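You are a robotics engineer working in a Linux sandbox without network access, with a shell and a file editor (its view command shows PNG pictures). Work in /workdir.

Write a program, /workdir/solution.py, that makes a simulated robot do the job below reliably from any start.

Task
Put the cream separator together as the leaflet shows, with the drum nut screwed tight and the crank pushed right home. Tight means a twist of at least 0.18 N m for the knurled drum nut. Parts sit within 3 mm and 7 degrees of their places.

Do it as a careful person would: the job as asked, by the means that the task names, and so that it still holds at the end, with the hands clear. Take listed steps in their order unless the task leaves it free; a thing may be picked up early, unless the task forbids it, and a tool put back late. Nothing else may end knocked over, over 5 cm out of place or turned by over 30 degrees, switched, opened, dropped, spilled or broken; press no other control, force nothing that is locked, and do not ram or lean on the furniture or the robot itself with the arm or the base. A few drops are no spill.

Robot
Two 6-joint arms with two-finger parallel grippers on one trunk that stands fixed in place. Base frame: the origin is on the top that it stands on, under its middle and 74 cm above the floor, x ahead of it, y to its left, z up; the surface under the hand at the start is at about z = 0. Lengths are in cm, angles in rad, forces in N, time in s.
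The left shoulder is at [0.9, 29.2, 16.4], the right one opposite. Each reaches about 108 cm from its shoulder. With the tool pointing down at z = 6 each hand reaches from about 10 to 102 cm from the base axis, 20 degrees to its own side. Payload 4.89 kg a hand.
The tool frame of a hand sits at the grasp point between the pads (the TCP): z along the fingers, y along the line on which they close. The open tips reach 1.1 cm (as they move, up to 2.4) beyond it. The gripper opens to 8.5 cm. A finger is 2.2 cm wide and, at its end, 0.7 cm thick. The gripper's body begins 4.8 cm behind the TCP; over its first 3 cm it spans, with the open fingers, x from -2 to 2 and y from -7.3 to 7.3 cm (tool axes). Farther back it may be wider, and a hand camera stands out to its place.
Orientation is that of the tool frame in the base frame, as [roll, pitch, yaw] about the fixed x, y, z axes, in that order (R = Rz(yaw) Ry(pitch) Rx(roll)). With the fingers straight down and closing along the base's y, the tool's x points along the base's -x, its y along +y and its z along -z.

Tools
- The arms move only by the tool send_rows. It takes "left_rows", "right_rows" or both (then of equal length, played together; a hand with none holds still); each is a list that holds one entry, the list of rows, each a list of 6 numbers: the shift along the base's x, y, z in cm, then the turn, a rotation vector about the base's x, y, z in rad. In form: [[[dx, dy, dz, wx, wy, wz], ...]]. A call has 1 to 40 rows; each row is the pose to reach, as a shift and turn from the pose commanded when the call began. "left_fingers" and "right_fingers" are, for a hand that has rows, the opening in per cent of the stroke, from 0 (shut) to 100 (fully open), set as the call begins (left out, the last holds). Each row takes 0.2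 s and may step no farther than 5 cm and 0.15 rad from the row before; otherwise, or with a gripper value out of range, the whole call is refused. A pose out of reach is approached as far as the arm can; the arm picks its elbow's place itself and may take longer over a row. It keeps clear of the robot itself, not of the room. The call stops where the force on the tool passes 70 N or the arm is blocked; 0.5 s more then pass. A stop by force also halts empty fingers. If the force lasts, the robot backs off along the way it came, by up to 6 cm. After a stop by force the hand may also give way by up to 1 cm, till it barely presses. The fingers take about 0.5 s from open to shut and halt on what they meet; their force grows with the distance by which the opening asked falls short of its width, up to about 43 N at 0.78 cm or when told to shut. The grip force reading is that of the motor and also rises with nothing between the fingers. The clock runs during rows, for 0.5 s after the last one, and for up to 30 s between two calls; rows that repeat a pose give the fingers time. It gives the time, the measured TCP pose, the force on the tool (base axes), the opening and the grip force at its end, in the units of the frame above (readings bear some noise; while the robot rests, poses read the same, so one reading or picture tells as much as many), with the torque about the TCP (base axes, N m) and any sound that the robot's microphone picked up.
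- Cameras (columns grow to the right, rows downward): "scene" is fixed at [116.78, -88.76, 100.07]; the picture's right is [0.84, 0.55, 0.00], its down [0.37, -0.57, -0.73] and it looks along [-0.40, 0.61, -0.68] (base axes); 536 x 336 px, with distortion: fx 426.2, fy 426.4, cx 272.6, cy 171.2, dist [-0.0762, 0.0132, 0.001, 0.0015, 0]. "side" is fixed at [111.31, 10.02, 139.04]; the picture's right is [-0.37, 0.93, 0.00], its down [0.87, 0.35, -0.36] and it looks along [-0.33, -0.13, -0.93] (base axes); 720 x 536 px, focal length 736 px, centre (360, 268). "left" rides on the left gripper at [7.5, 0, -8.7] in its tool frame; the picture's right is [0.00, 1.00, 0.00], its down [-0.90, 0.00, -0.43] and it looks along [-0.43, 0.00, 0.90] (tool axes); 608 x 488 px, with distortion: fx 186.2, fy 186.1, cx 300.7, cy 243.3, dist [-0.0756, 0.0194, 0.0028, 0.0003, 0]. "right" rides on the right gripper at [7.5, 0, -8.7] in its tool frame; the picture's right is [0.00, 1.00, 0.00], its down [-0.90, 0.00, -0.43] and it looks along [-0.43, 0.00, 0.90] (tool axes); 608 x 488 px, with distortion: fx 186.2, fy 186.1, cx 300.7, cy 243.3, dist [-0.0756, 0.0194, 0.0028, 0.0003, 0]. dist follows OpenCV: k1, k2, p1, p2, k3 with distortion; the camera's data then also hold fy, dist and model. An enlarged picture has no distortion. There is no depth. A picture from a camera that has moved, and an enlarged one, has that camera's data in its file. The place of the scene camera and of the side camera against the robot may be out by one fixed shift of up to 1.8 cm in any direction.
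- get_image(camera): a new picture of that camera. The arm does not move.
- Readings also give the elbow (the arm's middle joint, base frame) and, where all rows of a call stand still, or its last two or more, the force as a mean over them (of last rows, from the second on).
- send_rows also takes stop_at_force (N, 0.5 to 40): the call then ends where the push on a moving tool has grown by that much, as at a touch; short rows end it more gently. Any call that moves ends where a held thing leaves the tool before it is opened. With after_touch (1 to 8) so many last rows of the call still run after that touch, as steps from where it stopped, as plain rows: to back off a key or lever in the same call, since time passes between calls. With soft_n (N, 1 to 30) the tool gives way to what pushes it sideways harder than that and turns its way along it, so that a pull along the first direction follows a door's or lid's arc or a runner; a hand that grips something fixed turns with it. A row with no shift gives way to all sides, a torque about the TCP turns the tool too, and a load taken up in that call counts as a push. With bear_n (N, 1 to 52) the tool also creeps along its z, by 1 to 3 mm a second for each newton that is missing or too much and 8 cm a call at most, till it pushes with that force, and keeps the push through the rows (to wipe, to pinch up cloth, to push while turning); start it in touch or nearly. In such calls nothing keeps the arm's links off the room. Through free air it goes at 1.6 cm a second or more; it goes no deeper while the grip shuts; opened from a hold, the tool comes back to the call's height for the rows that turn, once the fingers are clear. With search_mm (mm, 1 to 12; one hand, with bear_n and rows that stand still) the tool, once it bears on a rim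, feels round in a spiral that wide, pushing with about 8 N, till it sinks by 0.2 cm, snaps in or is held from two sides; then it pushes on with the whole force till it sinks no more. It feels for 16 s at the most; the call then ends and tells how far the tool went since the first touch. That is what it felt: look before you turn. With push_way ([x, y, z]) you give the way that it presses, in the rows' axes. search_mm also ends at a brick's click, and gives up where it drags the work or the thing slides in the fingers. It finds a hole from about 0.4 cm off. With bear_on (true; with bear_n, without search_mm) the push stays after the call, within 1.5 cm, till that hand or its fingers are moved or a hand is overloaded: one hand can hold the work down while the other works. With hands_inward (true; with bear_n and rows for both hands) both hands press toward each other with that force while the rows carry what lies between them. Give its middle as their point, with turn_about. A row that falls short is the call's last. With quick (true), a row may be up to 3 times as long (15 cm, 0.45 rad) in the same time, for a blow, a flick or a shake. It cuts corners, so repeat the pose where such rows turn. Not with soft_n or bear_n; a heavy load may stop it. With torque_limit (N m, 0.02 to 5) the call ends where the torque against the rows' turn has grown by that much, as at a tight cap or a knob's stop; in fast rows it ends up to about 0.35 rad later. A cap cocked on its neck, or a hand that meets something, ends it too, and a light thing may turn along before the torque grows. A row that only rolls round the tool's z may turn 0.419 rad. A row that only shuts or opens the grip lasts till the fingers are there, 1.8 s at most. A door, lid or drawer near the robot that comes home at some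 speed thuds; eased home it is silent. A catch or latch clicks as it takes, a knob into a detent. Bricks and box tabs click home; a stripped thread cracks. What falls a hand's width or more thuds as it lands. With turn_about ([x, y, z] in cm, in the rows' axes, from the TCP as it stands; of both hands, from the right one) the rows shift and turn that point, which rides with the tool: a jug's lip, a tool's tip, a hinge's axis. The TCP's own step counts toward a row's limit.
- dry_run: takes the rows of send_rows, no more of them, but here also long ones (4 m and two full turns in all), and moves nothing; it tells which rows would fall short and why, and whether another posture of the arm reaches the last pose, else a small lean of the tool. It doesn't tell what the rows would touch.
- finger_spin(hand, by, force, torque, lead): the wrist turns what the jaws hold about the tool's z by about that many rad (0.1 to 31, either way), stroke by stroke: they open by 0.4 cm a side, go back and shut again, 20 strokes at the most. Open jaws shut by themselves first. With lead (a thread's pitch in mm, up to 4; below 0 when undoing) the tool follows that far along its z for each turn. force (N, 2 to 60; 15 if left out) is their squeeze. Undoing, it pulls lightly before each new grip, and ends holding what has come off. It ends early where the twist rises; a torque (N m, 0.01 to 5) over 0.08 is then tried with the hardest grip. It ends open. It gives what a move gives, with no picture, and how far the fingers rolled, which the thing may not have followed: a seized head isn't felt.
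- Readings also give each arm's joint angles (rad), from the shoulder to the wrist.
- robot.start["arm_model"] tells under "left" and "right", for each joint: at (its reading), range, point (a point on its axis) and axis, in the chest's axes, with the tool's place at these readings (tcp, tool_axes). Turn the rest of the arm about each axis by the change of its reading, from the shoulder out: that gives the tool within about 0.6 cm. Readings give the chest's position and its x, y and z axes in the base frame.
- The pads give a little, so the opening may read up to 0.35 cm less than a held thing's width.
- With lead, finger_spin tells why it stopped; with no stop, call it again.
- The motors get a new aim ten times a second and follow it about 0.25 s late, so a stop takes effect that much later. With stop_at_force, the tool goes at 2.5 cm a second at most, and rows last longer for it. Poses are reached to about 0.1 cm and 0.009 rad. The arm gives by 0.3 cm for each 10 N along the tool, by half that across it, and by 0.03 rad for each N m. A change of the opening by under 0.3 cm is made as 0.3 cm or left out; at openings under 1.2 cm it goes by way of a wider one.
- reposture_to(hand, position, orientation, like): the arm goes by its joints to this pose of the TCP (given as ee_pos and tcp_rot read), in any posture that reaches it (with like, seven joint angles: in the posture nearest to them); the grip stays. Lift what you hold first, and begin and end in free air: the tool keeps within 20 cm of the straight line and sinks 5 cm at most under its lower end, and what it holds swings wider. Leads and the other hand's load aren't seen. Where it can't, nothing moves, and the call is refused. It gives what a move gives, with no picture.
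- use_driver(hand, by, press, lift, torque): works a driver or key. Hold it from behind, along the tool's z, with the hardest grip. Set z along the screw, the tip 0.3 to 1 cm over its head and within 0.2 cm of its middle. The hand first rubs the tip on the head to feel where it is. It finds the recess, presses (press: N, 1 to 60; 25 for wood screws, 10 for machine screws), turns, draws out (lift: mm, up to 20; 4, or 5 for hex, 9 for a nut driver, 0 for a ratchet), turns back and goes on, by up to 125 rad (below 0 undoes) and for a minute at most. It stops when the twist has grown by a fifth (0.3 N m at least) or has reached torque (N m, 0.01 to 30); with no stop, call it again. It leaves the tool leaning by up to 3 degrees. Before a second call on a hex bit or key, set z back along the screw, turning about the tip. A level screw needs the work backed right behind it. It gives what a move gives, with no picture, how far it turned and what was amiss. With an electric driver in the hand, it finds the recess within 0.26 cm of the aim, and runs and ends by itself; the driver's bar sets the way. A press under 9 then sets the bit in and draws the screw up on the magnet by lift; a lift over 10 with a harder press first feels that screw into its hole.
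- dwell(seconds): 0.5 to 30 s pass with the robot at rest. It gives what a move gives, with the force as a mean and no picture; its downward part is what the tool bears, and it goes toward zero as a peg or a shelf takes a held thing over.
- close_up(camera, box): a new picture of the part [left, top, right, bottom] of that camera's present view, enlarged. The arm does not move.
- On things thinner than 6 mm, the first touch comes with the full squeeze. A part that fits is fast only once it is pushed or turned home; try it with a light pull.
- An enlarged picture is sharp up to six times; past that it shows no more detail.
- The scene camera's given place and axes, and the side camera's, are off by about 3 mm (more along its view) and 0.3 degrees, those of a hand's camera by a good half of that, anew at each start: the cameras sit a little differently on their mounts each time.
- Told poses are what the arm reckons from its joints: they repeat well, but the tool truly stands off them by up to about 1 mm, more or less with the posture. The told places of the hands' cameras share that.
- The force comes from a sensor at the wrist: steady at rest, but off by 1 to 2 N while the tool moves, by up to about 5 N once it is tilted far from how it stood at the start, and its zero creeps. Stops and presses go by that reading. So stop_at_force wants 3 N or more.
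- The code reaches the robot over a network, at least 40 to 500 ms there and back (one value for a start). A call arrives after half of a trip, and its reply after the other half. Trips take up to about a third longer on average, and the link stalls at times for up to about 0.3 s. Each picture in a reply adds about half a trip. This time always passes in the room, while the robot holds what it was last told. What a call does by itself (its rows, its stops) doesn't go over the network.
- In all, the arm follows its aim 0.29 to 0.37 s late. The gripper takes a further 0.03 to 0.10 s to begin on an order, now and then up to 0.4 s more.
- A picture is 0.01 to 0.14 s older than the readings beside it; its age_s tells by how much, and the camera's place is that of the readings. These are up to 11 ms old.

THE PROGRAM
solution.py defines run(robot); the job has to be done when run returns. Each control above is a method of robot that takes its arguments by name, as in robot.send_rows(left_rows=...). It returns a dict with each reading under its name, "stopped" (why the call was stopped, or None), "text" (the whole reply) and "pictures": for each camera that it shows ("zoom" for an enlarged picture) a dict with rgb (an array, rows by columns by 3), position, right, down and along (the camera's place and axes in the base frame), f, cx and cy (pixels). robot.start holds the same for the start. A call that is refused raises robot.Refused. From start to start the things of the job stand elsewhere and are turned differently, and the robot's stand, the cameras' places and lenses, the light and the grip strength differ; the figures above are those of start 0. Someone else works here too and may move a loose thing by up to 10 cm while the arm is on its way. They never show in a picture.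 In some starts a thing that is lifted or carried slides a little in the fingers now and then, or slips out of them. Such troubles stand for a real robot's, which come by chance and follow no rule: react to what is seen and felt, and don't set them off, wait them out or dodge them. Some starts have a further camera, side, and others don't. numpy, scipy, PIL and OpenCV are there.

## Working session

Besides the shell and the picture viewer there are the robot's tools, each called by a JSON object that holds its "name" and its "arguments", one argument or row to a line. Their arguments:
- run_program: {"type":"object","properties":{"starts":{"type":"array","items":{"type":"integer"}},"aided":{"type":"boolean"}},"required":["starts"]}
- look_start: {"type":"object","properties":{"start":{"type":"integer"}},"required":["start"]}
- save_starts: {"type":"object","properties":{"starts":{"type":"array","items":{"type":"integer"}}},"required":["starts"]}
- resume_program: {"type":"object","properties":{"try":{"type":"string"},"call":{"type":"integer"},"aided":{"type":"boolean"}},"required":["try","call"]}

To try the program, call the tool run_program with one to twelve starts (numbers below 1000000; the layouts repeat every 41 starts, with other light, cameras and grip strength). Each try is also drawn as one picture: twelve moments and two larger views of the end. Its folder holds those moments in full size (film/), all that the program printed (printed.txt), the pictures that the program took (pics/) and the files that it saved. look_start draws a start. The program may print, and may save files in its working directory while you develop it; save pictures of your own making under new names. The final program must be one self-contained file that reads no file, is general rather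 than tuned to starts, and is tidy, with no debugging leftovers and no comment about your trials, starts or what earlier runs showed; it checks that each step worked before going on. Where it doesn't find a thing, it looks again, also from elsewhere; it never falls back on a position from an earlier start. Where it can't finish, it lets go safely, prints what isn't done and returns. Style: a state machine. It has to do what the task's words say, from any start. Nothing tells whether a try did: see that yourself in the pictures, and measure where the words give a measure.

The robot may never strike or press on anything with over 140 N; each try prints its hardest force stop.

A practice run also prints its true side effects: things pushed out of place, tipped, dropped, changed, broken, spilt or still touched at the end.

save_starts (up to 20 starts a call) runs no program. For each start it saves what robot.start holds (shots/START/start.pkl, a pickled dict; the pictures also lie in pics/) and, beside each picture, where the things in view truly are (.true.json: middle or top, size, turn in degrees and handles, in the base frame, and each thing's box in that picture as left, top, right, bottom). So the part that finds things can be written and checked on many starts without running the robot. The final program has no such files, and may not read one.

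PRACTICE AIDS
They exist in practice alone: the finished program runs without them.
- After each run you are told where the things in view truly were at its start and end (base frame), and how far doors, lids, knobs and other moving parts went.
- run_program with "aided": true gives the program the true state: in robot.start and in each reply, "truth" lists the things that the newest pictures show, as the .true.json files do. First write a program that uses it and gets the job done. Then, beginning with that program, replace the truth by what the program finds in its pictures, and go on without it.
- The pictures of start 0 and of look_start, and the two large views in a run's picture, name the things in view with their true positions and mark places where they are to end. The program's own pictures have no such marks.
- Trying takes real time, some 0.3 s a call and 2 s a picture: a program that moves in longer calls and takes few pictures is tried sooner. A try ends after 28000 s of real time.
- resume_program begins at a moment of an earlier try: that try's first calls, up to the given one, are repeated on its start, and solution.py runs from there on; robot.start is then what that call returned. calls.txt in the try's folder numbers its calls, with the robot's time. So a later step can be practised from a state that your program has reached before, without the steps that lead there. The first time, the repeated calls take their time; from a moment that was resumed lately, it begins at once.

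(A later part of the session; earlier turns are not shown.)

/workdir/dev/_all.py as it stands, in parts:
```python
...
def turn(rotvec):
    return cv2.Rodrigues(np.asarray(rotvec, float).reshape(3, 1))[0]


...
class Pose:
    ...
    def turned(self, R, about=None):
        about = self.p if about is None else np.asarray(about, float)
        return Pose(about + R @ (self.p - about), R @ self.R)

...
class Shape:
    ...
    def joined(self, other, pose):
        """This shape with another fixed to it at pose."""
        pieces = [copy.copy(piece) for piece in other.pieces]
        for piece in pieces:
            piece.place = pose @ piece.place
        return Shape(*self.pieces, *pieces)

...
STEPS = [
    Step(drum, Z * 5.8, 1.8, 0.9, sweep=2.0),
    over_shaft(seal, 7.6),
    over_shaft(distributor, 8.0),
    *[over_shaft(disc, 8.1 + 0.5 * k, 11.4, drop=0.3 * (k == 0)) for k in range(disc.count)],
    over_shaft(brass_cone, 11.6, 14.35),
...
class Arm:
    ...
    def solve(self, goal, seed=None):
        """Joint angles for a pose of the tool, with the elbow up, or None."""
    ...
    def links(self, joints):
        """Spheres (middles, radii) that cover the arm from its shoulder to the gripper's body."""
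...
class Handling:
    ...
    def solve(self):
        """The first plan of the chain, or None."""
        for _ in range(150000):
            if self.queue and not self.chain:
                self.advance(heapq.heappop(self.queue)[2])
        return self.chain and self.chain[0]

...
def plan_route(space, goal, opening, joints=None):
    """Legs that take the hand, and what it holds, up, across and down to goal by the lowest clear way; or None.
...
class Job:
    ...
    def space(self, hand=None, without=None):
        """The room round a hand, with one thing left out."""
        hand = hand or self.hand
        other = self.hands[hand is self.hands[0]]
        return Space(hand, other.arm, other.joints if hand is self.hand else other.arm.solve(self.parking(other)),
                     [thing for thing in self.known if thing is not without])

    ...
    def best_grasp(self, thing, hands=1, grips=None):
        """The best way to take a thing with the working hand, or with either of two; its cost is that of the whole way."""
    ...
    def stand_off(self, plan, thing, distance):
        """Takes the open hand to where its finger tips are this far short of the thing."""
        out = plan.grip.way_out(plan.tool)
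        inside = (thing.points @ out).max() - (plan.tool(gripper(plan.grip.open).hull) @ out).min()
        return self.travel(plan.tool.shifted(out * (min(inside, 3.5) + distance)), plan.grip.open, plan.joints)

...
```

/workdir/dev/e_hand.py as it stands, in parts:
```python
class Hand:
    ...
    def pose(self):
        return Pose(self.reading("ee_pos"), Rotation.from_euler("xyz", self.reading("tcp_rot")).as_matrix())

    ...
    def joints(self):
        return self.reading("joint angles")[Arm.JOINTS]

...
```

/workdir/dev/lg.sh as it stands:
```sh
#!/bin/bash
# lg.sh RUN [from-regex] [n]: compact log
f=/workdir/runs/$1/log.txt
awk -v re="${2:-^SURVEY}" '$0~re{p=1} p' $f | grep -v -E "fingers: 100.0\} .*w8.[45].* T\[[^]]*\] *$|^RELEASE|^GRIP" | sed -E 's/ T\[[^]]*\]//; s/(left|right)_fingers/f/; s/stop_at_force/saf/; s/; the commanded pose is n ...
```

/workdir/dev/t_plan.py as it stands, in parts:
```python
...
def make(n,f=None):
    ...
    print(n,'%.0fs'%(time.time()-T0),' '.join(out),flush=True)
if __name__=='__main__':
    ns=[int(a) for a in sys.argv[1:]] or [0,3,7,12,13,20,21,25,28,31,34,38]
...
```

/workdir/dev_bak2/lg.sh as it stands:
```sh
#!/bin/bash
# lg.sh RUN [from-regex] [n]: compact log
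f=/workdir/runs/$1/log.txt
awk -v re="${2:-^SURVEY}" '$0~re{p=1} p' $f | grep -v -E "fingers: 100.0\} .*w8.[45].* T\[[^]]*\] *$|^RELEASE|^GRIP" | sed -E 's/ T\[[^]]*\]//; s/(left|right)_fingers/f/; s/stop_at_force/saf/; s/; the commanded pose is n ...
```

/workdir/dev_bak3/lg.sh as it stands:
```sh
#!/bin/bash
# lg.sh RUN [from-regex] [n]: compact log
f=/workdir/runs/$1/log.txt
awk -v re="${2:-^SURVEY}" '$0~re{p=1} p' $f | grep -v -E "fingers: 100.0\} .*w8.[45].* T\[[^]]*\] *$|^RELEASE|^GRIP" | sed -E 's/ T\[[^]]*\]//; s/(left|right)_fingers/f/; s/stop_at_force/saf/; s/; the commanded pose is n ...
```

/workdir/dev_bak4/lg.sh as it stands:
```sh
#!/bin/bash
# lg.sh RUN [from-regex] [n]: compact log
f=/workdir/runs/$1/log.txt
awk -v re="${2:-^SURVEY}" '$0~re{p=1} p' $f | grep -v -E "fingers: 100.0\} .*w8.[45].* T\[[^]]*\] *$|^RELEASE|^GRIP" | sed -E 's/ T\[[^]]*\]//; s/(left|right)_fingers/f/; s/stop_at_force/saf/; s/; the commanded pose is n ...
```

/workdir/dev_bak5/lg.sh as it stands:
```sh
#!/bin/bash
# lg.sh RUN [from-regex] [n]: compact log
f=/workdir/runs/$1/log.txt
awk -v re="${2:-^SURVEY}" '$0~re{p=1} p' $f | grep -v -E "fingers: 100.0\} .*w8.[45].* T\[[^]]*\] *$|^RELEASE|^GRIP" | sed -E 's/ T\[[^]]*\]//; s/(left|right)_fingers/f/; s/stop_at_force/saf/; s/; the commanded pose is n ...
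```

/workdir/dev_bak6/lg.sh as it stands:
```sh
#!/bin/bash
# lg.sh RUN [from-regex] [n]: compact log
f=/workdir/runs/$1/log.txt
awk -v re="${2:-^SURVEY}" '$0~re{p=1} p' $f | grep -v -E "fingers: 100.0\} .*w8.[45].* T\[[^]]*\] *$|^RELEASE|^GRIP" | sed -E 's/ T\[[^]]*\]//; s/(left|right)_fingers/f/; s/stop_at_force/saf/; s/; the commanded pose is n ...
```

```bash
cd /workdir/dev; cat e_hand.py; cat > t_k49.py <<'E'
from t_plan import *
def setup(run,n,done):
    job=make(n,'/workdir/runs/%s/found.pkl'%run)
    for s in STEPS[:done]: job.machine.shape=job.machine.shape.joined(s.part.shape,s.seat)
    job.loose=[t for t in job.loose if t.part in [s.part for s in STEPS[done:]]]; job.done=done
    return job
if __name__=='__main__':
  for run,n in (('044_start49',49),('044_start47',47)):
    J=setup(run,n,len(STEPS)-1); J.hand=J.hands[1]
    t=J.loose[0]; plan=J.best_grasp(t); h=J.hand
    print(plan.cost,plan.tool.p,plan.joints.round(2))
    J.stand_off(plan,t,3.5); print(h.pose.p,h.joints.round(2)); sp=J.space()
    def rep(j):
        m,r=h.arm.links(j); e=sp.solid.query(m)[0]-r; k=e.argmin(); d=sp.paper.query(m)[0]-r; i=d.argmin()
        return 'solid %.1f sphere %d/%d r%.1f %s pt %s | paper %.1f sph %d'%(e[k],k,len(m),r[k],m[k].round(1),sp.solid.data[sp.solid.query(m[k])[1]].round(1),d[i],i)
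    print(rep(h.joints))
    for yaw in (1.2,-1.2,.6,-.6):
        aside=h.pose.turned(turn(Z*yaw),t.middle); j=h.arm.solve(aside,h.joints)
        if j is None: continue
        legs=plan_route(sp,aside,None,j); print(yaw,aside.p.round(2),j.round(2),rep(j),legs and len(legs))
        if legs:
            jj=h.joints
            for leg in legs:
                for P in (leg if isinstance(leg,list) else [leg]):
                    jj=h.arm.solve(P,jj); print('    ',P.p.round(1),jj.round(2),rep(jj))
E
python3 t_k49.py
```

```text
class Hand:
    """One arm with its gripper and camera."""

    def __init__(self, link, side):
        self.link, self.side = link, side
        start = link.robot.start
        self.arm = Arm(start, side)
        picture = start["pictures"][side]
        self.lens = float(picture["f"]), np.array([picture["cx"], picture["cy"]]), np.array(picture["rgb"].shape[1::-1])
        self.mount = self.pose.inv() @ View(picture).camera
        self.correction = Pose()  # of the camera's place on its mount
        self.held = None  # the thing in the fingers
        self.hold = Pose()  # its pose in the tool's frame
        self.slipped = False  # whether the robot has felt it leave the fingers

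    def reading(self, name):
        return np.array(self.link.last[f"{self.side}_{name}"], float)

    @property
    def pose(self):
        return Pose(self.reading("ee_pos"), Rotation.from_euler("xyz", self.reading("tcp_rot")).as_matrix())

    @property
    def joints(self):
        return self.reading("joint angles")[Arm.JOINTS]

    @property
    def opening(self):
        return float(self.reading("gripper_width"))

    @property
    def force(self):
        return self.reading("mean force" if f"{self.side}_mean force" in self.link.last else "contact_force")

    @property
    def camera(self):
        return self.pose @ self.mount @ self.correction

    @property
    def blinds(self):
        """What of this arm may hide things from a camera."""
        return [(gripper(self.opening), self.pose), (Balls(*self.arm.links(self.joints)), Pose())]

    @property
    def load(self):
        """The pose of the held thing."""
        return self.pose @ self.hold

    def play(self, poses, opening=None, **options):
        """Sends poses as rows. Gives why the hand stopped early, or None."""
        if opening is not None:
            options[f"{self.side}_fingers"] = float(np.clip(opening / 8.5 * 100, 0, 100))
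        start = self.pose
        while poses:
            rows = []
            for pose in poses[:40]:
                w = rotvec_of(pose.R @ start.R.T)
                if rows and np.linalg.norm(w) > 2.9:
                    break
                rows.append([float(v) for v in np.r_[pose.p - start.p, w]])
            stopped = self.link.call("send_rows", **{f"{self.side}_rows": [rows]}, **options)["stopped"]
            if stopped:
                self.slipped |= "left the tool" in stopped
                return stopped
            poses, start = poses[len(rows):], poses[len(rows) - 1]
        return None

    def move(self, *legs, step=4.0, opening=None, **options):
        """Goes through legs, each a pose or a list of poses, easing off at the end of each."""
        poses, here = [], self.pose
        for leg in legs:
            poses += eased([here] + (leg if isinstance(leg, list) else [leg]), step)
            here = poses[-1]
        return self.play(poses + [here], opening, **options)

    def creep(self, goal, way, marks=(), force=4.0):
        """Goes to goal against the direction way till the tool meets something; slowly at the end and at marks."""
        left = float((self.pose.p - goal.p) @ way)
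        poses = eased([self.pose, goal.shifted(way * left)], 0.6)
        while left > 0:
            slow = min(abs(left - mark) for mark in (0, *marks))
            left = max(left - np.clip(slow - 0.35, 0.1, 0.45), 0)
            poses.append(goal.shifted(way * left))
        return self.play(poses + [goal], stop_at_force=force)

    def bear(self, way, force, rows=5, **options):
        """Presses along way with this force."""
        return self.play([self.pose] * rows, bear_n=force, push_way=[float(v) for v in way], **options)

    def fingers(self, opening):
        return self.play([self.pose] * 3, opening)

    def look(self, points, margin=1.0):
        """An enlarged picture that takes in these points."""
        f, centre, size = self.lens
        q = self.camera.inv()(np.atleast_2d(points))
        depth = np.maximum(q[:, 2:], 3.0)
        pixels, pad = centre + f * q[:, :2] / depth, f * margin / depth
        low, high = np.clip((pixels - pad).min(axis=0), 0, size), np.clip((pixels + pad).max(axis=0), 0, size)
        half = size / 2 * np.clip(((high - low) / size).max(), 1 / 6, 1)
        middle = np.clip((low + high) / 2, half, size - half)
        box = [int(round(v)) for v in np.r_[middle - half, middle + half]]
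        view = View(self.link.call("close_up", camera=self.side, box=box)["pictures"]["zoom"], self.correction)
        view.blinds = self.blinds[:1]
        return view


class Onlooker:
    """The fixed scene camera. Its told place is off, so each picture is lined up on the machine."""

    def __init__(self, link):
        self.link, self.whole = link, View(link.robot.start["pictures"]["scene"])
        self.error = None  # by how much things seem shifted

    def look(self, point, machine, blinds, others=()):
        """A list of one enlarged picture round a point near the machine, or of none if it can't be lined up."""
        half = self.whole.size / 12
        middle = np.clip(self.whole.project(point + (0 if self.error is None else self.error)), half, self.whole.size - half)
        box = [int(round(v)) for v in np.r_[middle - half, middle + half]]
        view = View(self.link.call("close_up", camera="scene", box=box)["pictures"]["zoom"])
        told, steps = view.camera, np.arange(-2.8, 2.9, 0.4)

        def line_up(error, free, blurs):
            view.camera, view.blinds = told.shifted(-error), blinds
            fit = fit_shape(machine.shape, machine.pose, [view], np.r_[free, 0, 0, 0], others, blurs, told.R)
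            return fit.support * (fit.count > 60), error + fit.pose.p - machine.pose.p

        errors = [self.error]
        if self.error is None:
            errors = [told.R @ (a, b, 0) for a in steps for b in steps]
            errors = sorted(errors, key=lambda error: -line_up(error, (0, 0, 0), (0.15,))[0])[:6]
        support, error = max((line_up(error, (0.2, 0.2, 0.3), (0.15, 0.08, 0.04)) for error in errors), key=lambda fit: fit[0])
        if support < 0.25:
            return []
        view.camera, self.error = told.shifted(-error), error
        return [view]


def pointing_down(position, yaw=0.0):
    return Pose(position, turn(Z * yaw) @ DOWN)


def eased(path, step, turn_step=0.13):
    """Poses for rows along a path, with short rows at both ends."""
    lengths = [max(np.linalg.norm(b.p - a.p) / step, np.linalg.norm(rotvec_of(b.R @ a.R.T)) / turn_step, 1e-6)
               for a, b in zip(path, path[1:])]
    marks = np.r_[0, np.cumsum(lengths)]
    for count in range(1, 400):
        speeds = np.minimum(np.minimum(np.arange(count) + 1, count - np.arange(count)) * 0.34, 1)
        if speeds.sum() >= marks[-1]:
            break
    poses = []
    for mark in np.cumsum(speeds) / speeds.sum() * marks[-1]:
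        i = min(np.searchsorted(marks, mark), len(lengths)) - 1
        poses.append(path[i].toward(path[i + 1], (mark - marks[i]) / lengths[i]))
    return poses


class Link:
    """The connection to the robot; keeps the newest readings."""

    def __init__(self, robot):
        self.robot, self.last = robot, robot.start

    def call(self, control, **arguments):
        reply = getattr(self.robot, control)(**arguments)
        self.last = reply if "left_ee_pos" in reply else {**self.last, **reply}
        return reply
10.26026662881988 [ 45.61415124 -10.07024284   3.68547009] [ 0.55  0.53  1.99  2.85  1.14 -0.9 ]
[45.42262345 -7.40484822  8.18563101] [ 0.51  0.4   2.03  2.74  1.13 -0.94]
solid 5.1 sphere 51/70 r4.5 [43.5 22.4 25.9] pt [51.7 17.5 25. ] | paper 7.6 sph 15
1.2 [ 42.47 -13.31   8.19] [0.89 0.5  1.91 2.87 1.86 0.5 ] solid 10.8 sphere 0/70 r6.0 [ 6.  42.  16.4] pt [14.5 53.9  8. ] | paper -0.0 sph 58 None
-1.2 [52.   -8.02  8.19] [ 0.48  0.68  1.35  1.68  1.15 -2.32] solid 1.3 sphere 53/70 r4.5 [59.3 10.3 32.4] pt [57.9 12.1 27.1] | paper 2.9 sph 16 3
     [45.4 -7.4 10.2] [ 0.51  0.36  2.01  2.69  1.13 -0.94] solid 5.5 sphere 51/70 r4.5 [43.5 22.4 27.9] pt [51.7 17.5 25. ] | paper 8.1 sph 14
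     [46.4 -7.7  9.8] [ 0.51  0.39  1.95  2.6   1.13 -1.07] solid 3.8 sphere 51/70 r4.5 [45.3 21.5 28.5] pt [51.7 17.5 25. ] | paper 7.7 sph 14
     [47.4 -8.   9.5] [ 0.51  0.42  1.89  2.5   1.13 -1.19] solid 2.3 sphere 51/70 r4.5 [47.1 20.7 29. ] pt [51.7 17.5 25. ] | paper 7.3 sph 15
     [48.2 -8.2  9.2] [ 0.5   0.44  1.82  2.4   1.14 -1.32] solid 1.3 sphere 51/70 r4.5 [48.9 19.8 29.6] pt [52.  17.7 25.2] | paper 6.8 sph 15
     [49.  -8.3  9.1] [ 0.5   0.47  1.76  2.31  1.14 -1.44] solid 0.8 sphere 52/70 r4.5 [49.5 16.9 30.2] pt [51.3 16.3 25.2] | paper 6.4 sph 15
     [49.6 -8.4  9. ] [ 0.5   0.5   1.7   2.21  1.14 -1.57] solid 1.1 sphere 52/70 r4.5 [51.2 16.2 30.8] pt [51.3 16.3 25.2] | paper 5.9 sph 15
     [50.2 -8.4  9. ] [ 0.49  0.52  1.64  2.12  1.14 -1.69] solid 1.1 sphere 51/70 r4.5 [54.  17.6 31.4] pt [57.  15.6 27.1] | paper 5.5 sph 15
     [50.7 -8.4  9. ] [ 0.49  0.55  1.57  2.02  1.14 -1.82] solid 0.8 sphere 51/70 r4.5 [55.6 16.9 32. ] pt [57.  15.6 27.1] | paper 5.1 sph 15
     [51.2 -8.4  9.2] [ 0.49  0.58  1.51  1.92  1.15 -1.95] solid 1.0 sphere 51/70 r4.5 [57.2 16.3 32.6] pt [57.  15.6 27.1] | paper 4.6 sph 15
     [51.5 -8.3  9.4] [ 0.48  0.6   1.45  1.83  1.15 -2.07] solid 1.6 sphere 52/70 r4.5 [57.5 13.6 33.2] pt [57.6 13.6 27.1] | paper 4.2 sph 15
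     [51.8 -8.2  9.8] [ 0.48  0.63  1.39  1.73  1.15 -2.2 ] solid 2.3 sphere 52/70 r4.5 [59.  13.  33.8] pt [58.  13.1 27.1] | paper 3.7 sph 15
     [52.  -8.  10.2] [ 0.48  0.66  1.32  1.64  1.15 -2.32] solid 3.1 sphere 53/70 r4.5 [59.3 10.3 34.4] pt [57.9 12.1 27.1] | paper 3.2 sph 16
     [52.  -8.   8.2] [ 0.48  0.68  1.35  1.68  1.15 -2.32] solid 1.3 sphere 53/70 r4.5 [59.3 10.3 32.4] pt [57.9 12.1 27.1] | paper 2.9 sph 16
0.6 [43.03 -9.9   8.19] [ 0.7   0.42  2.07  3.02  1.47 -0.2 ] solid 8.2 sphere 51/70 r4.5 [38.2 16.6 24. ] pt [50.7 14.6 25. ] | paper 2.9 sph 58 1
     [45.  -7.8  7.9] [ 0.54  0.4   2.03  2.79  1.19 -0.82] solid 5.3 sphere 51/70 r4.5 [42.7 21.3 25.6] pt [51.4 17.  25. ] | paper 8.0 sph 15
     [44.6 -8.3  7.8] [ 0.58  0.41  2.04  2.84  1.24 -0.69] solid 5.6 sphere 51/70 r4.5 [41.8 20.3 25.2] pt [51.2 16.6 25. ] | paper 7.9 sph 58
     [44.2 -8.7  7.7] [ 0.61  0.41  2.05  2.88  1.3  -0.57] solid 6.0 sphere 51/70 r4.5 [41.  19.3 24.9] pt [51.  16.1 25. ] | paper 6.7 sph 58
     [43.9 -9.1  7.8] [ 0.64  0.41  2.06  2.93  1.36 -0.45] solid 6.6 sphere 51/70 r4.5 [40.1 18.4 24.6] pt [50.9 15.6 25. ] | paper 5.4 sph 58
     [43.4 -9.5  7.9] [ 0.67  0.42  2.07  2.97  1.41 -0.32] solid 7.4 sphere 51/70 r4.5 [39.1 17.5 24.3] pt [50.7 15.1 25. ] | paper 4.1 sph 58
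     [43.  -9.9  8.2] [ 0.7   0.42  2.07  3.02  1.47 -0.2 ] solid 8.2 sphere 51/70 r4.5 [38.2 16.6 24. ] pt [50.7 14.6 25. ] | paper 2.9 sph 58
-0.6 [48.81 -6.7   8.19] [ 0.44  0.49  1.76  2.19  1.04 -1.7 ] solid 0.0 sphere 53/70 r4.5 [50.2 17.1 29.5] pt [51.5 16.8 25.2] | paper 5.3 sph 15 None
18.445847483819968 [ 50.3635037  -16.81956569   3.7669141 ] [ 0.85  1.    0.84  1.42  1.9  -0.66]
[ 50.41871554 -20.34493475   9.8141221 ] [ 0.88  1.08  0.52  1.18  1.89 -0.63]
solid 9.6 sphere 46/70 r4.2 [48.3 -9.9 35.2] pt [55.7 -3.9 25.2] | paper 4.2 sph 30
-1.2 [ 50.21 -16.89   9.81] [ 0.9   0.68  1.43  2.27  2.08 -1.91] solid 6.6 sphere 51/70 r4.5 [44.4 -4.6 29.1] pt [54.2 -1.6 25. ] | paper 5.0 sph 58 1
     [ 50.9 -20.6   9.5] [ 0.88  1.04  0.61  1.29  1.91 -0.76] solid 9.2 sphere 51/70 r4.5 [ 55.3 -15.5  34.4] pt [58.6 -5.9 25.2] | paper 5.7 sph 30
     [ 51.3 -20.8   9.2] [ 0.88  1.    0.71  1.4   1.93 -0.89] solid 8.6 sphere 51/70 r4.5 [ 54.5 -14.8  33.9] pt [58.2 -5.7 25.2] | paper 7.1 sph 22
     [ 51.6 -20.8   9. ] [ 0.88  0.96  0.8   1.51  1.95 -1.01] solid 8.0 sphere 51/70 r4.5 [ 53.5 -14.   33.3] pt [57.7 -5.5 25.2] | paper 8.2 sph 22
     [ 51.8 -20.7   8.9] [ 0.89  0.92  0.89  1.62  1.97 -1.14] solid 7.4 sphere 51/70 r4.5 [ 52.4 -13.   32.8] pt [57.3 -5.2 25.2] | paper 9.3 sph 21
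     [ 51.8 -20.4   8.9] [ 0.89  0.88  0.98  1.73  1.98 -1.27] solid 6.8 sphere 51/70 r4.5 [ 51.3 -11.9  32.2] pt [56.8 -5.  25.2] | paper 10.4 sph 21
     [ 51.7 -20.    8.9] [ 0.89  0.84  1.07  1.84  2.   -1.4 ] solid 6.3 sphere 51/70 r4.5 [ 50.1 -10.7  31.6] pt [56.1 -4.5 25. ] | paper 11.3 sph 20
     [ 51.5 -19.5   9. ] [ 0.9   0.8   1.16  1.95  2.02 -1.53] solid 6.0 sphere 51/70 r4.5 [48.8 -9.3 31. ] pt [55.4 -3.8 25. ] | paper 10.0 sph 58
     [ 51.2 -18.8   9.2] [ 0.9   0.76  1.25  2.05  2.04 -1.66] solid 5.9 sphere 51/70 r4.5 [47.4 -7.9 30.4] pt [55.1 -3.4 25. ] | paper 8.4 sph 58
     [ 50.8 -17.9   9.5] [ 0.9   0.72  1.34  2.16  2.06 -1.78] solid 6.1 sphere 51/70 r4.5 [45.9 -6.3 29.8] pt [54.6 -2.5 25. ] | paper 6.8 sph 58
     [ 50.2 -16.9   9.8] [ 0.9   0.68  1.43  2.27  2.08 -1.91] solid 6.6 sphere 51/70 r4.5 [44.4 -4.6 29.1] pt [54.2 -1.6 25. ] | paper 5.0 sph 58
-0.6 [ 49.78 -18.65   9.81] [ 0.92  0.84  1.04  1.69  2.07 -1.21] solid 8.5 sphere 51/70 r4.5 [ 48.8 -12.1  32.6] pt [56.1 -4.5 25. ] | paper 10.9 sph 58 1
     [ 50.6 -20.3   9.7] [ 0.89  1.04  0.63  1.28  1.93 -0.75] solid 9.5 sphere 51/70 r4.5 [ 54.8 -15.7  34.5] pt [58.6 -5.9 25.2] | paper 6.0 sph 30
     [ 50.6 -20.2   9.7] [ 0.89  0.99  0.73  1.39  1.96 -0.86] solid 9.2 sphere 51/70 r4.5 [ 53.5 -15.1  34.1] pt [57.7 -5.5 25.2] | paper 7.7 sph 31
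     [ 50.5 -19.8   9.7] [ 0.9   0.94  0.84  1.49  2.   -0.98] solid 8.9 sphere 51/70 r4.5 [ 52.  -14.2  33.6] pt [57.3 -5.2 25.2] | paper 9.3 sph 21
     [ 50.2 -19.3   9.7] [ 0.91  0.89  0.94  1.59  2.03 -1.09] solid 8.6 sphere 51/70 r4.5 [ 50.5 -13.3  33.1] pt [56.8 -5.2 25. ] | paper 10.6 sph 21
     [ 49.8 -18.7   9.8] [ 0.92  0.84  1.04  1.69  2.07 -1.21] solid 8.5 sphere 51/70 r4.5 [ 48.8 -12.1  32.6] pt [56.1 -4.5 25. ] | paper 10.9 sph 58
```

```bash
cd /workdir/dev; W=200 ./lg.sh 044_start47 "^CHOOSE crank" 30; grep -E "^FOLLOW|leaflet" /workdir/runs/044_start47/log.txt | cut -c1-250; ls /workdir/runs/044_start47/film; cat e23.py | head -5; ls /workdir/runs/044_start47/*.jpg | tail -30 | xargs -n1 basename | tr '\n' ' '
```

```text
CHOOSE crank right t=1124 c402
 plan right cost 18.25 lean 15 [50.36,-15.95,3.47] j [0.4,0.4,2.0,2.3,1.8,2.0] cpu 17.2
APPROACH crank right t=1124 c402
 c403  {f: 35.29} -> [50.42,-14.55,8.78] w3.00 F[0.0,0.7,0.6]  
 fit crank s0.72 n216 d[0.14,-0.02,-0.06] -> [55.47,-21.8,1.78] y90 t89.4 err [-0.01,-0.08,-0.07] t90 #219
 fit crank s0.58 n459 d[0.01,0.11,-0.05] -> [55.48,-21.69,1.73] y90 t90.6 err [-0.01,0.02,-0.04] t90 #220
 fit crank s0.58 n459 d[0.01,0.11,-0.05] -> [55.48,-21.69,1.73] y90 t90.6 err [-0.01,0.02,-0.04] t90 #221
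 plan right cost 18.28 lean 1 [50.51,-17.27,3.47] j [0.2,0.3,2.1,2.4,1.6,1.8] cpu 17.0
 c407  {f: 35.29} -> [50.51,-17.23,6.21] w3.00 F[-0.1,0.3,0.5]  
 c408  {saf: 4.0} -> [50.54,-17.27,3.43] w3.00 F[0.0,0.3,0.8]  
 c409  {f: 0.0} -> [50.54,-17.27,3.43] w2.00 F[0.0,0.5,1.1]  
CARRY crank right t=1180 c410
 plan right cost 18.28 lean 1 [50.51,-17.27,3.47] j [0.2,0.3,2.1,2.4,1.6,1.8] cpu 0.0
SET_DOWN crank right t=1180 c410
 fit crank s0.64 n144 d[0.1,-0.08,0.01] -> [48.41,-22.91,3.93] y90 t88.5 err [0.02,-0.0,-0.09] t89 #222
 c413  {saf: 3.0} -> [43.35,-18.4,3.51] w1.96 F[-0.2,0.2,0.9] load [48.41,-22.83,1.77] y90 t89.8 
 c414  {f: 35.29} -> [43.35,-18.4,3.51] w3.04 F[-0.0,0.2,0.8] load [48.41,-22.83,1.77] y90 t89.8 
crank: put down to be taken anew
CHOOSE crank right t=1202 c415
 plan right cost 9.95 lean 45 [43.38,-17.53,3.51] j [0.6,0.5,1.9,1.9,2.2,2.3] cpu 3.7
APPROACH crank right t=1202 c415
 c416  {f: 35.29} -> [43.41,-13.28,7.84] w3.04 F[-0.1,0.6,2.3]  
 fit crank s0.61 n273 d[-0.01,-0.08,-0.01] -> [48.4,-22.9,1.8] y90 t90.7 err [-0.02,-0.12,-0.04] t90 #223
 fit crank s0.61 n273 d[-0.0,-0.0,-0.0] -> [48.4,-22.9,1.8] y90 t90.7 err [-0.02,-0.12,-0.04] t90 #224
 fit crank s0.61 n273 d[-0.0,0.0,0.0] -> [48.4,-22.9,1.8] y90 t90.7 err [-0.02,-0.12,-0.04] t90 #225
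 plan right cost 9.84 lean 46 [43.38,-16.58,3.5] j [0.6,0.5,1.9,1.8,2.2,2.4] cpu 3.9
 c418  {f: 35.29} -> [43.35,-14.55,5.45] w3.04 F[-0.3,1.2,2.1]  
 c419  {saf: 4.0} -> [43.41,-16.59,3.45] w3.04 F[-0.2,1.1,1.9]  
 c420  {f: 0.0} -> [43.42,-16.57,3.47] w2.00 F[0.2,1.4,2.8]  
CARRY crank right t=1220 c421
   stand [60.75, 0.44, -0.02] y95 t0.0 0.41; leaflet [37.24, -2.58, 0.02] y-0 t0.0 0.30; mat [57.81, 28.49, 0.03] y0 t0.0 0.39; tray [44.26, -35.12, 0.08] y-0 t0.0 0.44; tub [32.97, 52.48, -0.0] y-0 t0.0 0.18; pedestal [44.26, -35.12, 0.08] y-0 t0.0 
00_0s.png
01_39s.png
02_67s.png
03_139s.png
04_199s.png
05_306s.png
06_383s.png
07_529s.png
08_799s.png
09_1040s.png
10_1153s.png
11_1344s.png
from ed import *
H='h_job.py'
# survey: the stand
sub(H,'''            found = find([stand], [(middle, np.array([(30, -20), (75, 32)]))], self.fixtures)
            if found:
o220_approach_crank.jpg o221_approach_crank.jpg o222_set_down_crank.jpg o223_approach_crank.jpg o224_approach_crank.jpg o225_approach_crank.jpg o226_set_down_crank.jpg o227_approach_crank.jpg o228_approach_crank.jpg o229_approach_crank.jpg o230_aim_machine.jpg o231_aim_crank.jpg o232_check_machine.jpg o233_check_crank.jpg o234_check_crank.jpg o235_check_crank.jpg o236_check_machine.jpg o237_check_machine.jpg o238_inspect_machine.jpg o239_inspect_crank.jpg o240_inspect_crank.jpg o241_inspect_crank.jpg o242_inspect_machine.jpg o243_inspect_machine.jpg o244_review_machine.jpg o245_review_steel_spout.jpg o246_review_cream_spout.jpg o247_review_tank.jpg o248_review_stopper.jpg o249_review_crank.jpg 
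```

```bash
cd /workdir/dev; W=200 ./lg.sh 044_start47 "^CARRY crank right t=1220" 40; for n in 54 52; do echo == $n; W=170 ./lg.sh 044_start$n "^AIM crank" 300 | grep -v -E "fit machine|^ plan" | awk '/fit crank/{c++; if(c>1) next} !/fit crank/{c=0} 1' | head -75; done
```

```text
CARRY crank right t=1220 c421
 plan right cost 9.84 lean 46 [43.38,-16.58,3.5] j [0.6,0.5,1.9,1.8,2.2,2.4] cpu 0.0
SET_DOWN crank right t=1220 c421
 fit crank s0.57 n222 d[0.03,0.05,0.05] -> [45.83,-16.11,3.28] y-88 t72.9 err [0.02,0.03,-0.01] t73 #226
 c424  {saf: 3.0} -> [47.51,-22.79,5.6] w2.00 F[2.6,-0.4,0.2] load [45.82,-16.11,1.11] y-89 t72.2 
 c425  {f: 35.29} -> [47.5,-22.78,5.6] w3.00 F[2.4,-0.2,0.3] load [45.83,-16.14,1.05] y-90 t72.7 
crank: put down to be taken anew
CHOOSE crank right t=1237 c426
 plan left cost 2.29 lean 32 [45.83,-15.63,3.94] j [0.6,0.6,1.9,2.8,1.1,2.3] cpu 1.7
APPROACH crank left t=1243 c427
 c428  {f: 35.29} -> [45.83,-12.72,8.62] w2.96 F[-1.4,0.4,-0.8]  
 fit crank s0.66 n222 d[-0.14,-0.11,-0.05] -> [45.68,-16.22,1.11] y-91 t72.4 err [-0.11,-0.1,0.0] t72 #227
 c430  {} -> [52.26,-16.99,8.89] w2.96 F[-1.2,1.0,0.3]  the left forearm leant on something,up to 17 N
 fit crank s0.58 n544 d[-0.03,0.02,0.03] -> [45.64,-16.2,1.14] y-88 t72.7 err [-0.12,-0.06,0.05] t72 #228
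 fit crank s0.58 n544 d[-0.03,0.02,0.03] -> [45.64,-16.2,1.14] y-88 t72.7 err [-0.12,-0.06,0.05] t72 #229
 plan left cost 1.66 lean 33 [45.67,-15.69,3.91] j [0.6,0.6,1.9,2.8,1.1,-0.9] cpu 2.5
 c432  {f: 35.29} -> [45.62,-14.05,6.22] w2.96 F[-1.1,0.0,-0.3]  the left forearm leant on something,up to 17 N
 c433  {saf: 4.0} -> [45.66,-15.65,3.94] w2.96 F[-0.4,-0.3,0.5]  
 c434  {f: 0.0} -> [45.73,-15.71,3.95] w2.00 F[-0.9,0.1,0.2]  
CARRY crank left t=1268 c435
 plan left cost 0.53 lean 40 [59.68,12.98,8.81] j [0.0,0.4,2.0,2.5,0.9,1.7] cpu 0.5
AIM crank left t=1280 c437
 fit machine s0.44 n543 d[-0.3,-0.09,-0.08] -> [60.59,0.41,-0.06] y95 t0.0  #230
 onlook 1 [1.35,-1.63,0.34] s0.40 n632 cpu0.4
 fit crank s0.64 n296 d[-0.2,0.01,-0.14] -> [59.52,12.78,7.32] y95 t0.2 err [-0.14,-0.02,-0.07] t1 #231
INSERT crank left t=1280 c440
 c441  {saf: 4.0} -> [59.55,12.63,8.9] w2.00 F[-1.6,-0.3,-2.0] load [59.67,10.12,7.45] y95 t0.2 
 c442  {f: 35.29} -> [59.55,12.63,8.9] w3.04 F[-1.2,-0.3,-1.6] load [59.67,10.12,7.45] y95 t0.2 
PUSH_HOME crank left t=1289 c443
 c444  {f: 0.0} -> [59.06,15.58,13.15] w0.00 F[-1.5,-0.4,-0.4]  
 c445  {f: 0.0} -> [59.15,15.71,8.98] w0.00 F[-1.1,-0.5,0.0]  
 c446  {saf: 4.0} -> [59.27,13.9,8.99] w0.00 F[-0.6,-1.2,-0.2]  
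 c447  {bear_n: 10.0} -> [59.36,13.02,9.05] w0.00 F[-1.3,0.4,0.1]  
CHECK crank left t=1306 c448
 fit machine s0.71 n32 d[0.02,-0.44,0.01] -> [60.61,-0.03,-0.05] y95 t0.0  #232
 onlook 1 [1.39,-1.25,0.39] s0.40 n632 cpu0.4
 fit crank s0.45 n90 d[-0.08,0.42,0.02] -> [59.71,9.14,7.47] y96 t1.9 err [-0.17,-0.02,0.01] t2 #233
 fit crank s0.47 n91 d[-0.03,-0.04,0.05] -> [59.71,9.18,7.5] y96 t2.3 err [-0.17,-0.01,-0.01] t2 #234
 fit crank s0.24 n113 d[-0.05,0.12,0.02] -> [59.65,9.85,7.47] y96 t1.0 err [-0.24,0.76,0.1] t2 #235
 fit machine s0.46 n672 d[0.0,0.0,0.0] -> [60.61,-0.03,-0.05] y95 t0.0  #236
== 54
AIM crank left t=1258 c445
 onlook 1 [-0.07,-1.7,1.35] s0.40 n626 cpu0.4
 fit crank s0.61 n199 d[0.01,0.02,0.06] -> [44.27,22.13,7.52] y90 t0.8 err [0.01,0.06,-0.05] t0 #227
INSERT crank left t=1258 c448
 c449  {saf: 4.0} -> [44.09,22.98,8.82] w1.99 F[-2.9,2.9,-1.8] load [44.03,20.65,7.42] y90 t0.1 
 c450  {bear_n: 8.0,search_mm: 3.0} -> [43.9,20.9,8.84] w1.99 F[-3.5,8.0,-0.7] load [43.9,18.59,7.41] y90 t1.3 the left tool went since the first touch: [-0.19,-0.05,0.0]
 c452  {f: 35.29} -> [43.91,22.25,8.83] w3.05 F[-2.4,1.6,-0.6] load [43.91,19.94,7.4] y90 t1.3 
PUSH_HOME crank left t=1278 c453
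 c454  {f: 0.0} -> [43.97,25.19,13.26] w0.00 F[-1.2,1.4,-0.5]  
 c455  {f: 0.0} -> [44.08,25.31,9.05] w0.00 F[-0.8,1.9,-0.4]  
 c456  {saf: 4.0} -> [44.08,24.21,8.92] w0.00 F[-0.5,2.3,-0.5]  
 c457  {bear_n: 10.0} -> [44.12,24.12,9.0] w0.00 F[-0.7,7.5,0.1]  
CHECK crank left t=1294 c458
 onlook 1 [-0.05,-1.49,1.3] s0.42 n654 cpu0.4
 fit crank s0.17 n64 d[-0.01,-0.25,-0.02] -> [43.91,18.31,7.42] y89 t1.1 err [0.09,-1.33,0.56] t14 #229
INSPECT crank left t=1294 c460
 onlook 1 [-0.16,-1.56,1.31] s0.40 n653 cpu0.4
 fit crank s0.14 n477 d[0.17,-0.35,0.02] -> [44.11,18.31,7.41] y92 t1.6 err [0.05,-1.33,0.56] t14 #235
crank: it isn't in its place
HUNT crank left t=1308 c467
 locate L1 crank cpu179: [44.06,20.56,6.26] y89 t3.7 0.27 err [0.2,0.8,-0.7] t14; [43.92,24.46,0.82] y-90 t157.8 0.26 err [0.1,-0.6,0.1] t14; [43.95,21.65,7.93] y-76 t77.
 fit crank s0.48 n758 d[-0.12,-0.16,1.2] -> [43.94,20.4,7.46] y90 t14.1 err [0.07,0.1,-0.07] t14 #250
CHOOSE crank left t=1372 c479
PUSH_HOME crank left t=1372 c479
 c480  {f: 0.0} -> [44.04,24.74,24.09] w0.00 F[-0.3,1.8,-0.8]  
 c481  {f: 0.0} -> [43.97,25.21,8.98] w0.00 F[-0.5,2.8,0.4]  
 c482  {saf: 4.0} -> [43.89,24.11,8.88] w0.00 F[-0.1,2.9,-0.5]  
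 c483  {bear_n: 10.0} -> [43.9,23.98,8.89] w0.00 F[-0.4,6.3,0.2]  
CHECK crank left t=1407 c484
 onlook 1 [-0.12,-1.37,1.36] s0.39 n652 cpu0.4
 fit crank s0.16 n62 d[-0.01,-0.34,-0.05] -> [43.93,18.07,7.34] y90 t0.4 err [0.03,-1.63,0.34] t11 #257
INSPECT crank left t=1407 c486
 onlook 1 [-0.14,-1.56,1.33] s0.41 n645 cpu0.4
 fit crank s0.10 n576 d[0.08,0.03,-0.01] -> [44.02,18.67,7.38] y92 t2.9 err [0.04,-1.16,0.22] t11 #263
crank: it isn't in its place
HUNT crank left t=1421 c493
 locate L2 crank cpu170: [43.91,22.06,8.09] y-90 t55.2 0.31 err [0.0,-0.8,-0.5] t11; [43.89,24.17,0.81] y-92 t156.8 0.28 err [0.0,-0.9,-0.1] t11; [43.88,20.49,6.17] y84 t
 fit crank s0.19 n698 d[0.0,-0.17,0.01] -> [43.92,21.89,8.09] y-94 t73.3 err [0.03,0.34,-0.28] t11 #278
CHOOSE crank left t=1483 c505
PUSH_HOME crank left t=1483 c505
 c506  {f: 0.0} -> [44.32,24.71,29.25] w0.00 F[-0.9,1.8,-1.3]  
 c507  {f: 0.0} -> [43.99,25.15,8.96] w0.00 F[-0.9,1.9,-0.6]  
 c508  {saf: 4.0} -> [43.93,23.93,8.99] w0.00 F[-0.7,2.2,0.1]  
 c509  {bear_n: 10.0} -> [43.94,23.77,9.02] w0.00 F[-0.6,6.1,0.6]  
CHECK crank left t=1516 c510
 onlook 1 [-0.07,-1.39,1.35] s0.42 n654 cpu0.4
 fit crank s0.18 n75 d[-0.05,0.12,0.0] -> [43.9,18.57,7.4] y89 t0.2 err [0.04,-1.13,0.31] t8 #285
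INSPECT crank left t=1516 c512
 onlook 1 [-0.18,-1.52,1.33] s0.40 n654 cpu0.4
 fit crank s0.13 n569 d[0.01,0.04,-0.06] -> [43.97,18.68,7.3] y91 t1.4 err [0.03,-1.08,0.12] t8 #291
crank: it doesn't sit in its place
CHOOSE crank left t=1530 c519
PUSH_HOME crank left t=1530 c519
 c520  {f: 0.0} -> [44.22,24.76,23.17] w0.00 F[-0.1,2.0,0.3]  
 c521  {f: 0.0} -> [43.94,25.17,8.91] w0.00 F[-0.5,1.9,0.4]  
 c522  {saf: 4.0} -> [43.99,23.72,8.89] w0.00 F[-0.6,2.7,-0.4]  
 c523  {bear_n: 10.0} -> [43.98,23.65,8.92] w0.00 F[-0.7,7.7,-0.0]  
CHECK crank left t=1553 c524
 onlook 1 [-0.11,-1.4,1.37] s0.40 n654 cpu0.4
 fit crank s0.18 n77 d[-0.04,0.11,0.01] -> [43.89,18.58,7.37] y89 t0.3 err [0.04,-1.01,0.19] t7 #307
INSPECT crank left t=1553 c526
 onlook 1 [-0.16,-1.51,1.33] s0.40 n653 cpu0.4
 fit crank s0.13 n575 d[0.01,0.09,-0.0] -> [43.94,18.7,7.35] y91 t0.5 err [0.0,-0.9,0.15] t7 #313
crank: it doesn't sit in its place
CHOOSE crank left t=1568 c533
PUSH_HOME crank left t=1568 c533
 c534  {f: 0.0} -> [44.18,24.79,23.19] w0.00 F[-0.8,2.0,-0.4]  
 c535  {f: 0.0} -> [43.95,25.14,8.95] w0.00 F[-0.4,2.4,0.2]  
 c536  {saf: 4.0} -> [43.86,23.64,8.85] w0.00 F[-0.6,3.7,-0.8]  
 c537  {bear_n: 10.0} -> [43.88,23.42,8.95] w0.00 F[-0.7,6.1,-0.6]  
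CHECK crank left t=1592 c538
 onlook 1 [-0.17,-1.52,1.31] s0.38 n655 cpu0.4
 fit crank s0.27 n86 d[-0.05,0.12,0.03] -> [43.86,18.75,7.4] y90 t1.3 err [0.01,-0.6,0.16] t5 #329
INSPECT crank left t=1592 c540
 onlook 1 [-0.17,-1.55,1.34] s0.39 n652 cpu0.4
== 52
AIM crank right t=1304 c446
 onlook 1 [0.94,0.53,-1.31] s0.31 n694 cpu0.4
 fit crank s0.47 n299 d[0.12,0.04,-0.01] -> [53.47,8.28,7.44] y-64 t0.5 err [0.1,0.02,0.02] t1 #243
INSERT crank right t=1304 c449
 c450  {saf: 4.0} -> [53.24,8.68,8.97] w1.99 F[1.2,1.7,-0.2] load [52.32,10.81,7.5] y-64 t0.2 
 c451  {f: 35.29} -> [53.24,8.68,8.97] w3.05 F[0.1,1.5,-0.1] load [52.32,10.81,7.5] y-64 t0.2 
PUSH_HOME crank right t=1315 c452
 c453  {f: 0.0} -> [54.79,5.82,9.0] w0.00 F[0.1,0.8,0.9]  
 c454  {saf: 4.0} -> [54.01,7.42,9.08] w0.00 F[0.4,-0.2,-0.2]  
 c455  {bear_n: 10.0} -> [53.61,8.08,9.13] w0.00 F[1.0,-0.9,0.2]  
CHECK crank right t=1327 c456
 onlook 1 [0.92,0.29,-1.44] s0.29 n719 cpu0.4
 fit crank s0.14 n157 d[0.05,-0.1,-0.01] -> [51.88,11.76,7.49] y-65 t2.2 err [-1.1,2.37,0.1] t3 #251
INSPECT crank right t=1327 c458
 onlook 1 [0.92,0.34,-1.45] s0.31 n718 cpu0.4
 fit crank s0.09 n608 d[0.16,0.06,-0.0] -> [51.99,11.87,7.48] y-64 t1.1 err [-5.69,-1.04,4.01] t90 #257
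crank: it isn't in its place
HUNT crank right t=1342 c465
 locate L1 crank cpu186: [60.81,13.72,0.79] y-76 t87.9 0.54 err [0.1,0.0,-0.2] t90; [59.28,13.65,4.1] y-75 t46.5 0.39 err [-0.7,-0.0,1.6] t90; [56.09,12.22,5.98] y-76 t3.
 fit crank s0.56 n956 d[-0.05,0.04,0.2] -> [60.76,13.76,0.99] y-76 t90.0 err [0.02,0.05,0.0] t90 #272
CHOOSE crank right t=1407 c477
APPROACH crank right t=1407 c477
 c478  {f: 35.29} -> [58.18,3.27,7.06] w3.00 F[0.1,3.8,-0.6]  
 fit crank s0.52 n340 d[0.01,0.02,-0.0] -> [60.76,13.77,1.0] y-76 t89.5 err [0.03,0.07,-0.02] t90 #276
 c482  {f: 35.29} -> [57.85,4.43,4.8] w3.00 F[0.0,3.2,-1.6]  
 c483  {saf: 4.0} -> [57.48,6.46,2.64] w3.00 F[0.5,2.8,-0.5]  
 c484  {f: 0.0} -> [57.48,6.47,2.64] w1.99 F[0.6,2.7,-0.3]  
CARRY crank right t=1454 c485
SET_DOWN crank right t=1454 c485
 fit crank s0.51 n321 d[-0.01,0.11,0.1] -> [56.87,3.77,2.46] y30 t73.2 err [0.06,0.15,-0.0] t73 #279
 c489  {saf: 3.0} -> [63.36,5.54,4.75] w1.99 F[-0.4,2.5,1.7] load [56.79,3.8,0.33] y30 t72.6 
 c490  {f: 35.29} -> [63.36,5.54,4.75] w2.97 F[-0.3,2.5,1.0] load [56.8,3.81,0.32] y30 t72.7 
crank: put down to be taken anew
CHOOSE crank right t=1472 c491
APPROACH crank right t=1472 c491
 c492  {f: 35.29} -> [53.72,2.06,7.8] w2.97 F[0.6,1.5,-0.4]  
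 fit crank s0.57 n259 d[0.1,0.01,-0.06] -> [56.89,3.81,0.27] y29 t72.5 err [0.13,0.08,-0.04] t72 #280
 c496  {f: 35.29} -> [54.95,2.73,5.7] w2.97 F[0.2,1.2,-0.5]  
 c497  {saf: 4.0} -> [56.46,3.55,3.13] w2.97 F[-0.2,1.5,-1.1]  
 c498  {f: 0.0} -> [56.46,3.55,3.12] w1.99 F[-0.5,1.4,-1.1]  
CARRY crank right t=1502 c499
AIM crank right t=1508 c500
 onlook 1 [0.81,0.63,-1.37] s0.31 n694 cpu0.4
 fit crank s0.52 n333 d[0.03,0.14,0.06] -> [53.37,8.79,7.54] y-64 t1.2 err [-0.01,0.16,-0.02] t1 #284
INSERT crank right t=1508 c503
 c504  {saf: 4.0} -> [53.46,8.24,8.71] w1.99 F[0.3,1.3,0.0] load [52.4,10.63,7.46] y-64 t0.1 
 c505  {f: 35.29} -> [53.46,8.24,8.7] w3.05 F[0.1,1.5,-0.1] load [52.4,10.63,7.45] y-64 t0.1 
PUSH_HOME crank right t=1518 c506
 c507  {f: 0.0} -> [54.66,5.74,13.24] w0.00 F[-0.2,0.7,-0.1]  
 c508  {f: 0.0} -> [54.82,5.69,8.97] w0.00 F[0.3,1.1,0.8]  
 c509  {saf: 4.0} -> [54.3,6.61,9.01] w0.00 F[0.8,-0.8,0.2]  
 c510  {bear_n: 10.0} -> [54.22,6.93,9.05] w0.00 F[2.1,-5.0,1.3]  
CHECK crank right t=1534 c511
 onlook 1 [0.78,0.4,-1.52] s0.29 n718 cpu0.4
 fit crank s0.18 n157 d[0.15,-0.33,-0.04] -> [52.01,11.35,7.41] y-63 t0.9 err [-0.21,0.67,0.35] t9 #286
INSPECT crank right t=1534 c513
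 onlook 1 [0.81,0.25,-1.55] s0.30 n723 cpu0.4
 fit crank s0.17 n584 d[-0.0,0.0,-0.02] -> [51.83,11.81,7.44] y-64 t1.8 err [-0.47,1.21,0.24] t9 #292
crank: it doesn't sit in its place
CHOOSE crank right t=1549 c520
PUSH_HOME crank right t=1549 c520
 c521  {f: 0.0} -> [55.02,6.76,21.81] w0.00 F[-0.3,0.2,0.8]  
 c522  {f: 0.0} -> [54.65,5.97,9.07] w0.00 F[0.3,0.7,1.0]  
 c523  {saf: 4.0} -> [54.17,7.02,9.02] w0.00 F[0.4,-0.4,0.6]  
 c524  {bear_n: 10.0} -> [54.09,7.22,9.1] w0.00 F[2.4,-6.6,2.2]  
CHECK crank right t=1574 c525
 onlook 1 [0.94,-0.14,-1.63] s0.29 n722 cpu0.4
 fit crank s0.24 n151 d[0.07,-0.26,-0.06] -> [51.75,11.92,7.41] y-64 t3.3 err [-0.54,1.29,0.03] t6 #308
INSPECT crank right t=1574 c527
 onlook 1 [0.83,0.29,-1.51] s0.30 n705 cpu0.4
 fit crank s0.25 n587 d[0.03,-0.05,-0.16] -> [51.86,11.74,7.29] y-64 t1.5 err [-0.41,1.04,-0.0] t6 #314
crank: it doesn't sit in its place
CHOOSE crank right t=1588 c534
PUSH_HOME crank right t=1588 c534
 c535  {f: 0.0} -> [54.73,6.63,24.16] w0.00 F[-0.2,0.7,0.3]  
```

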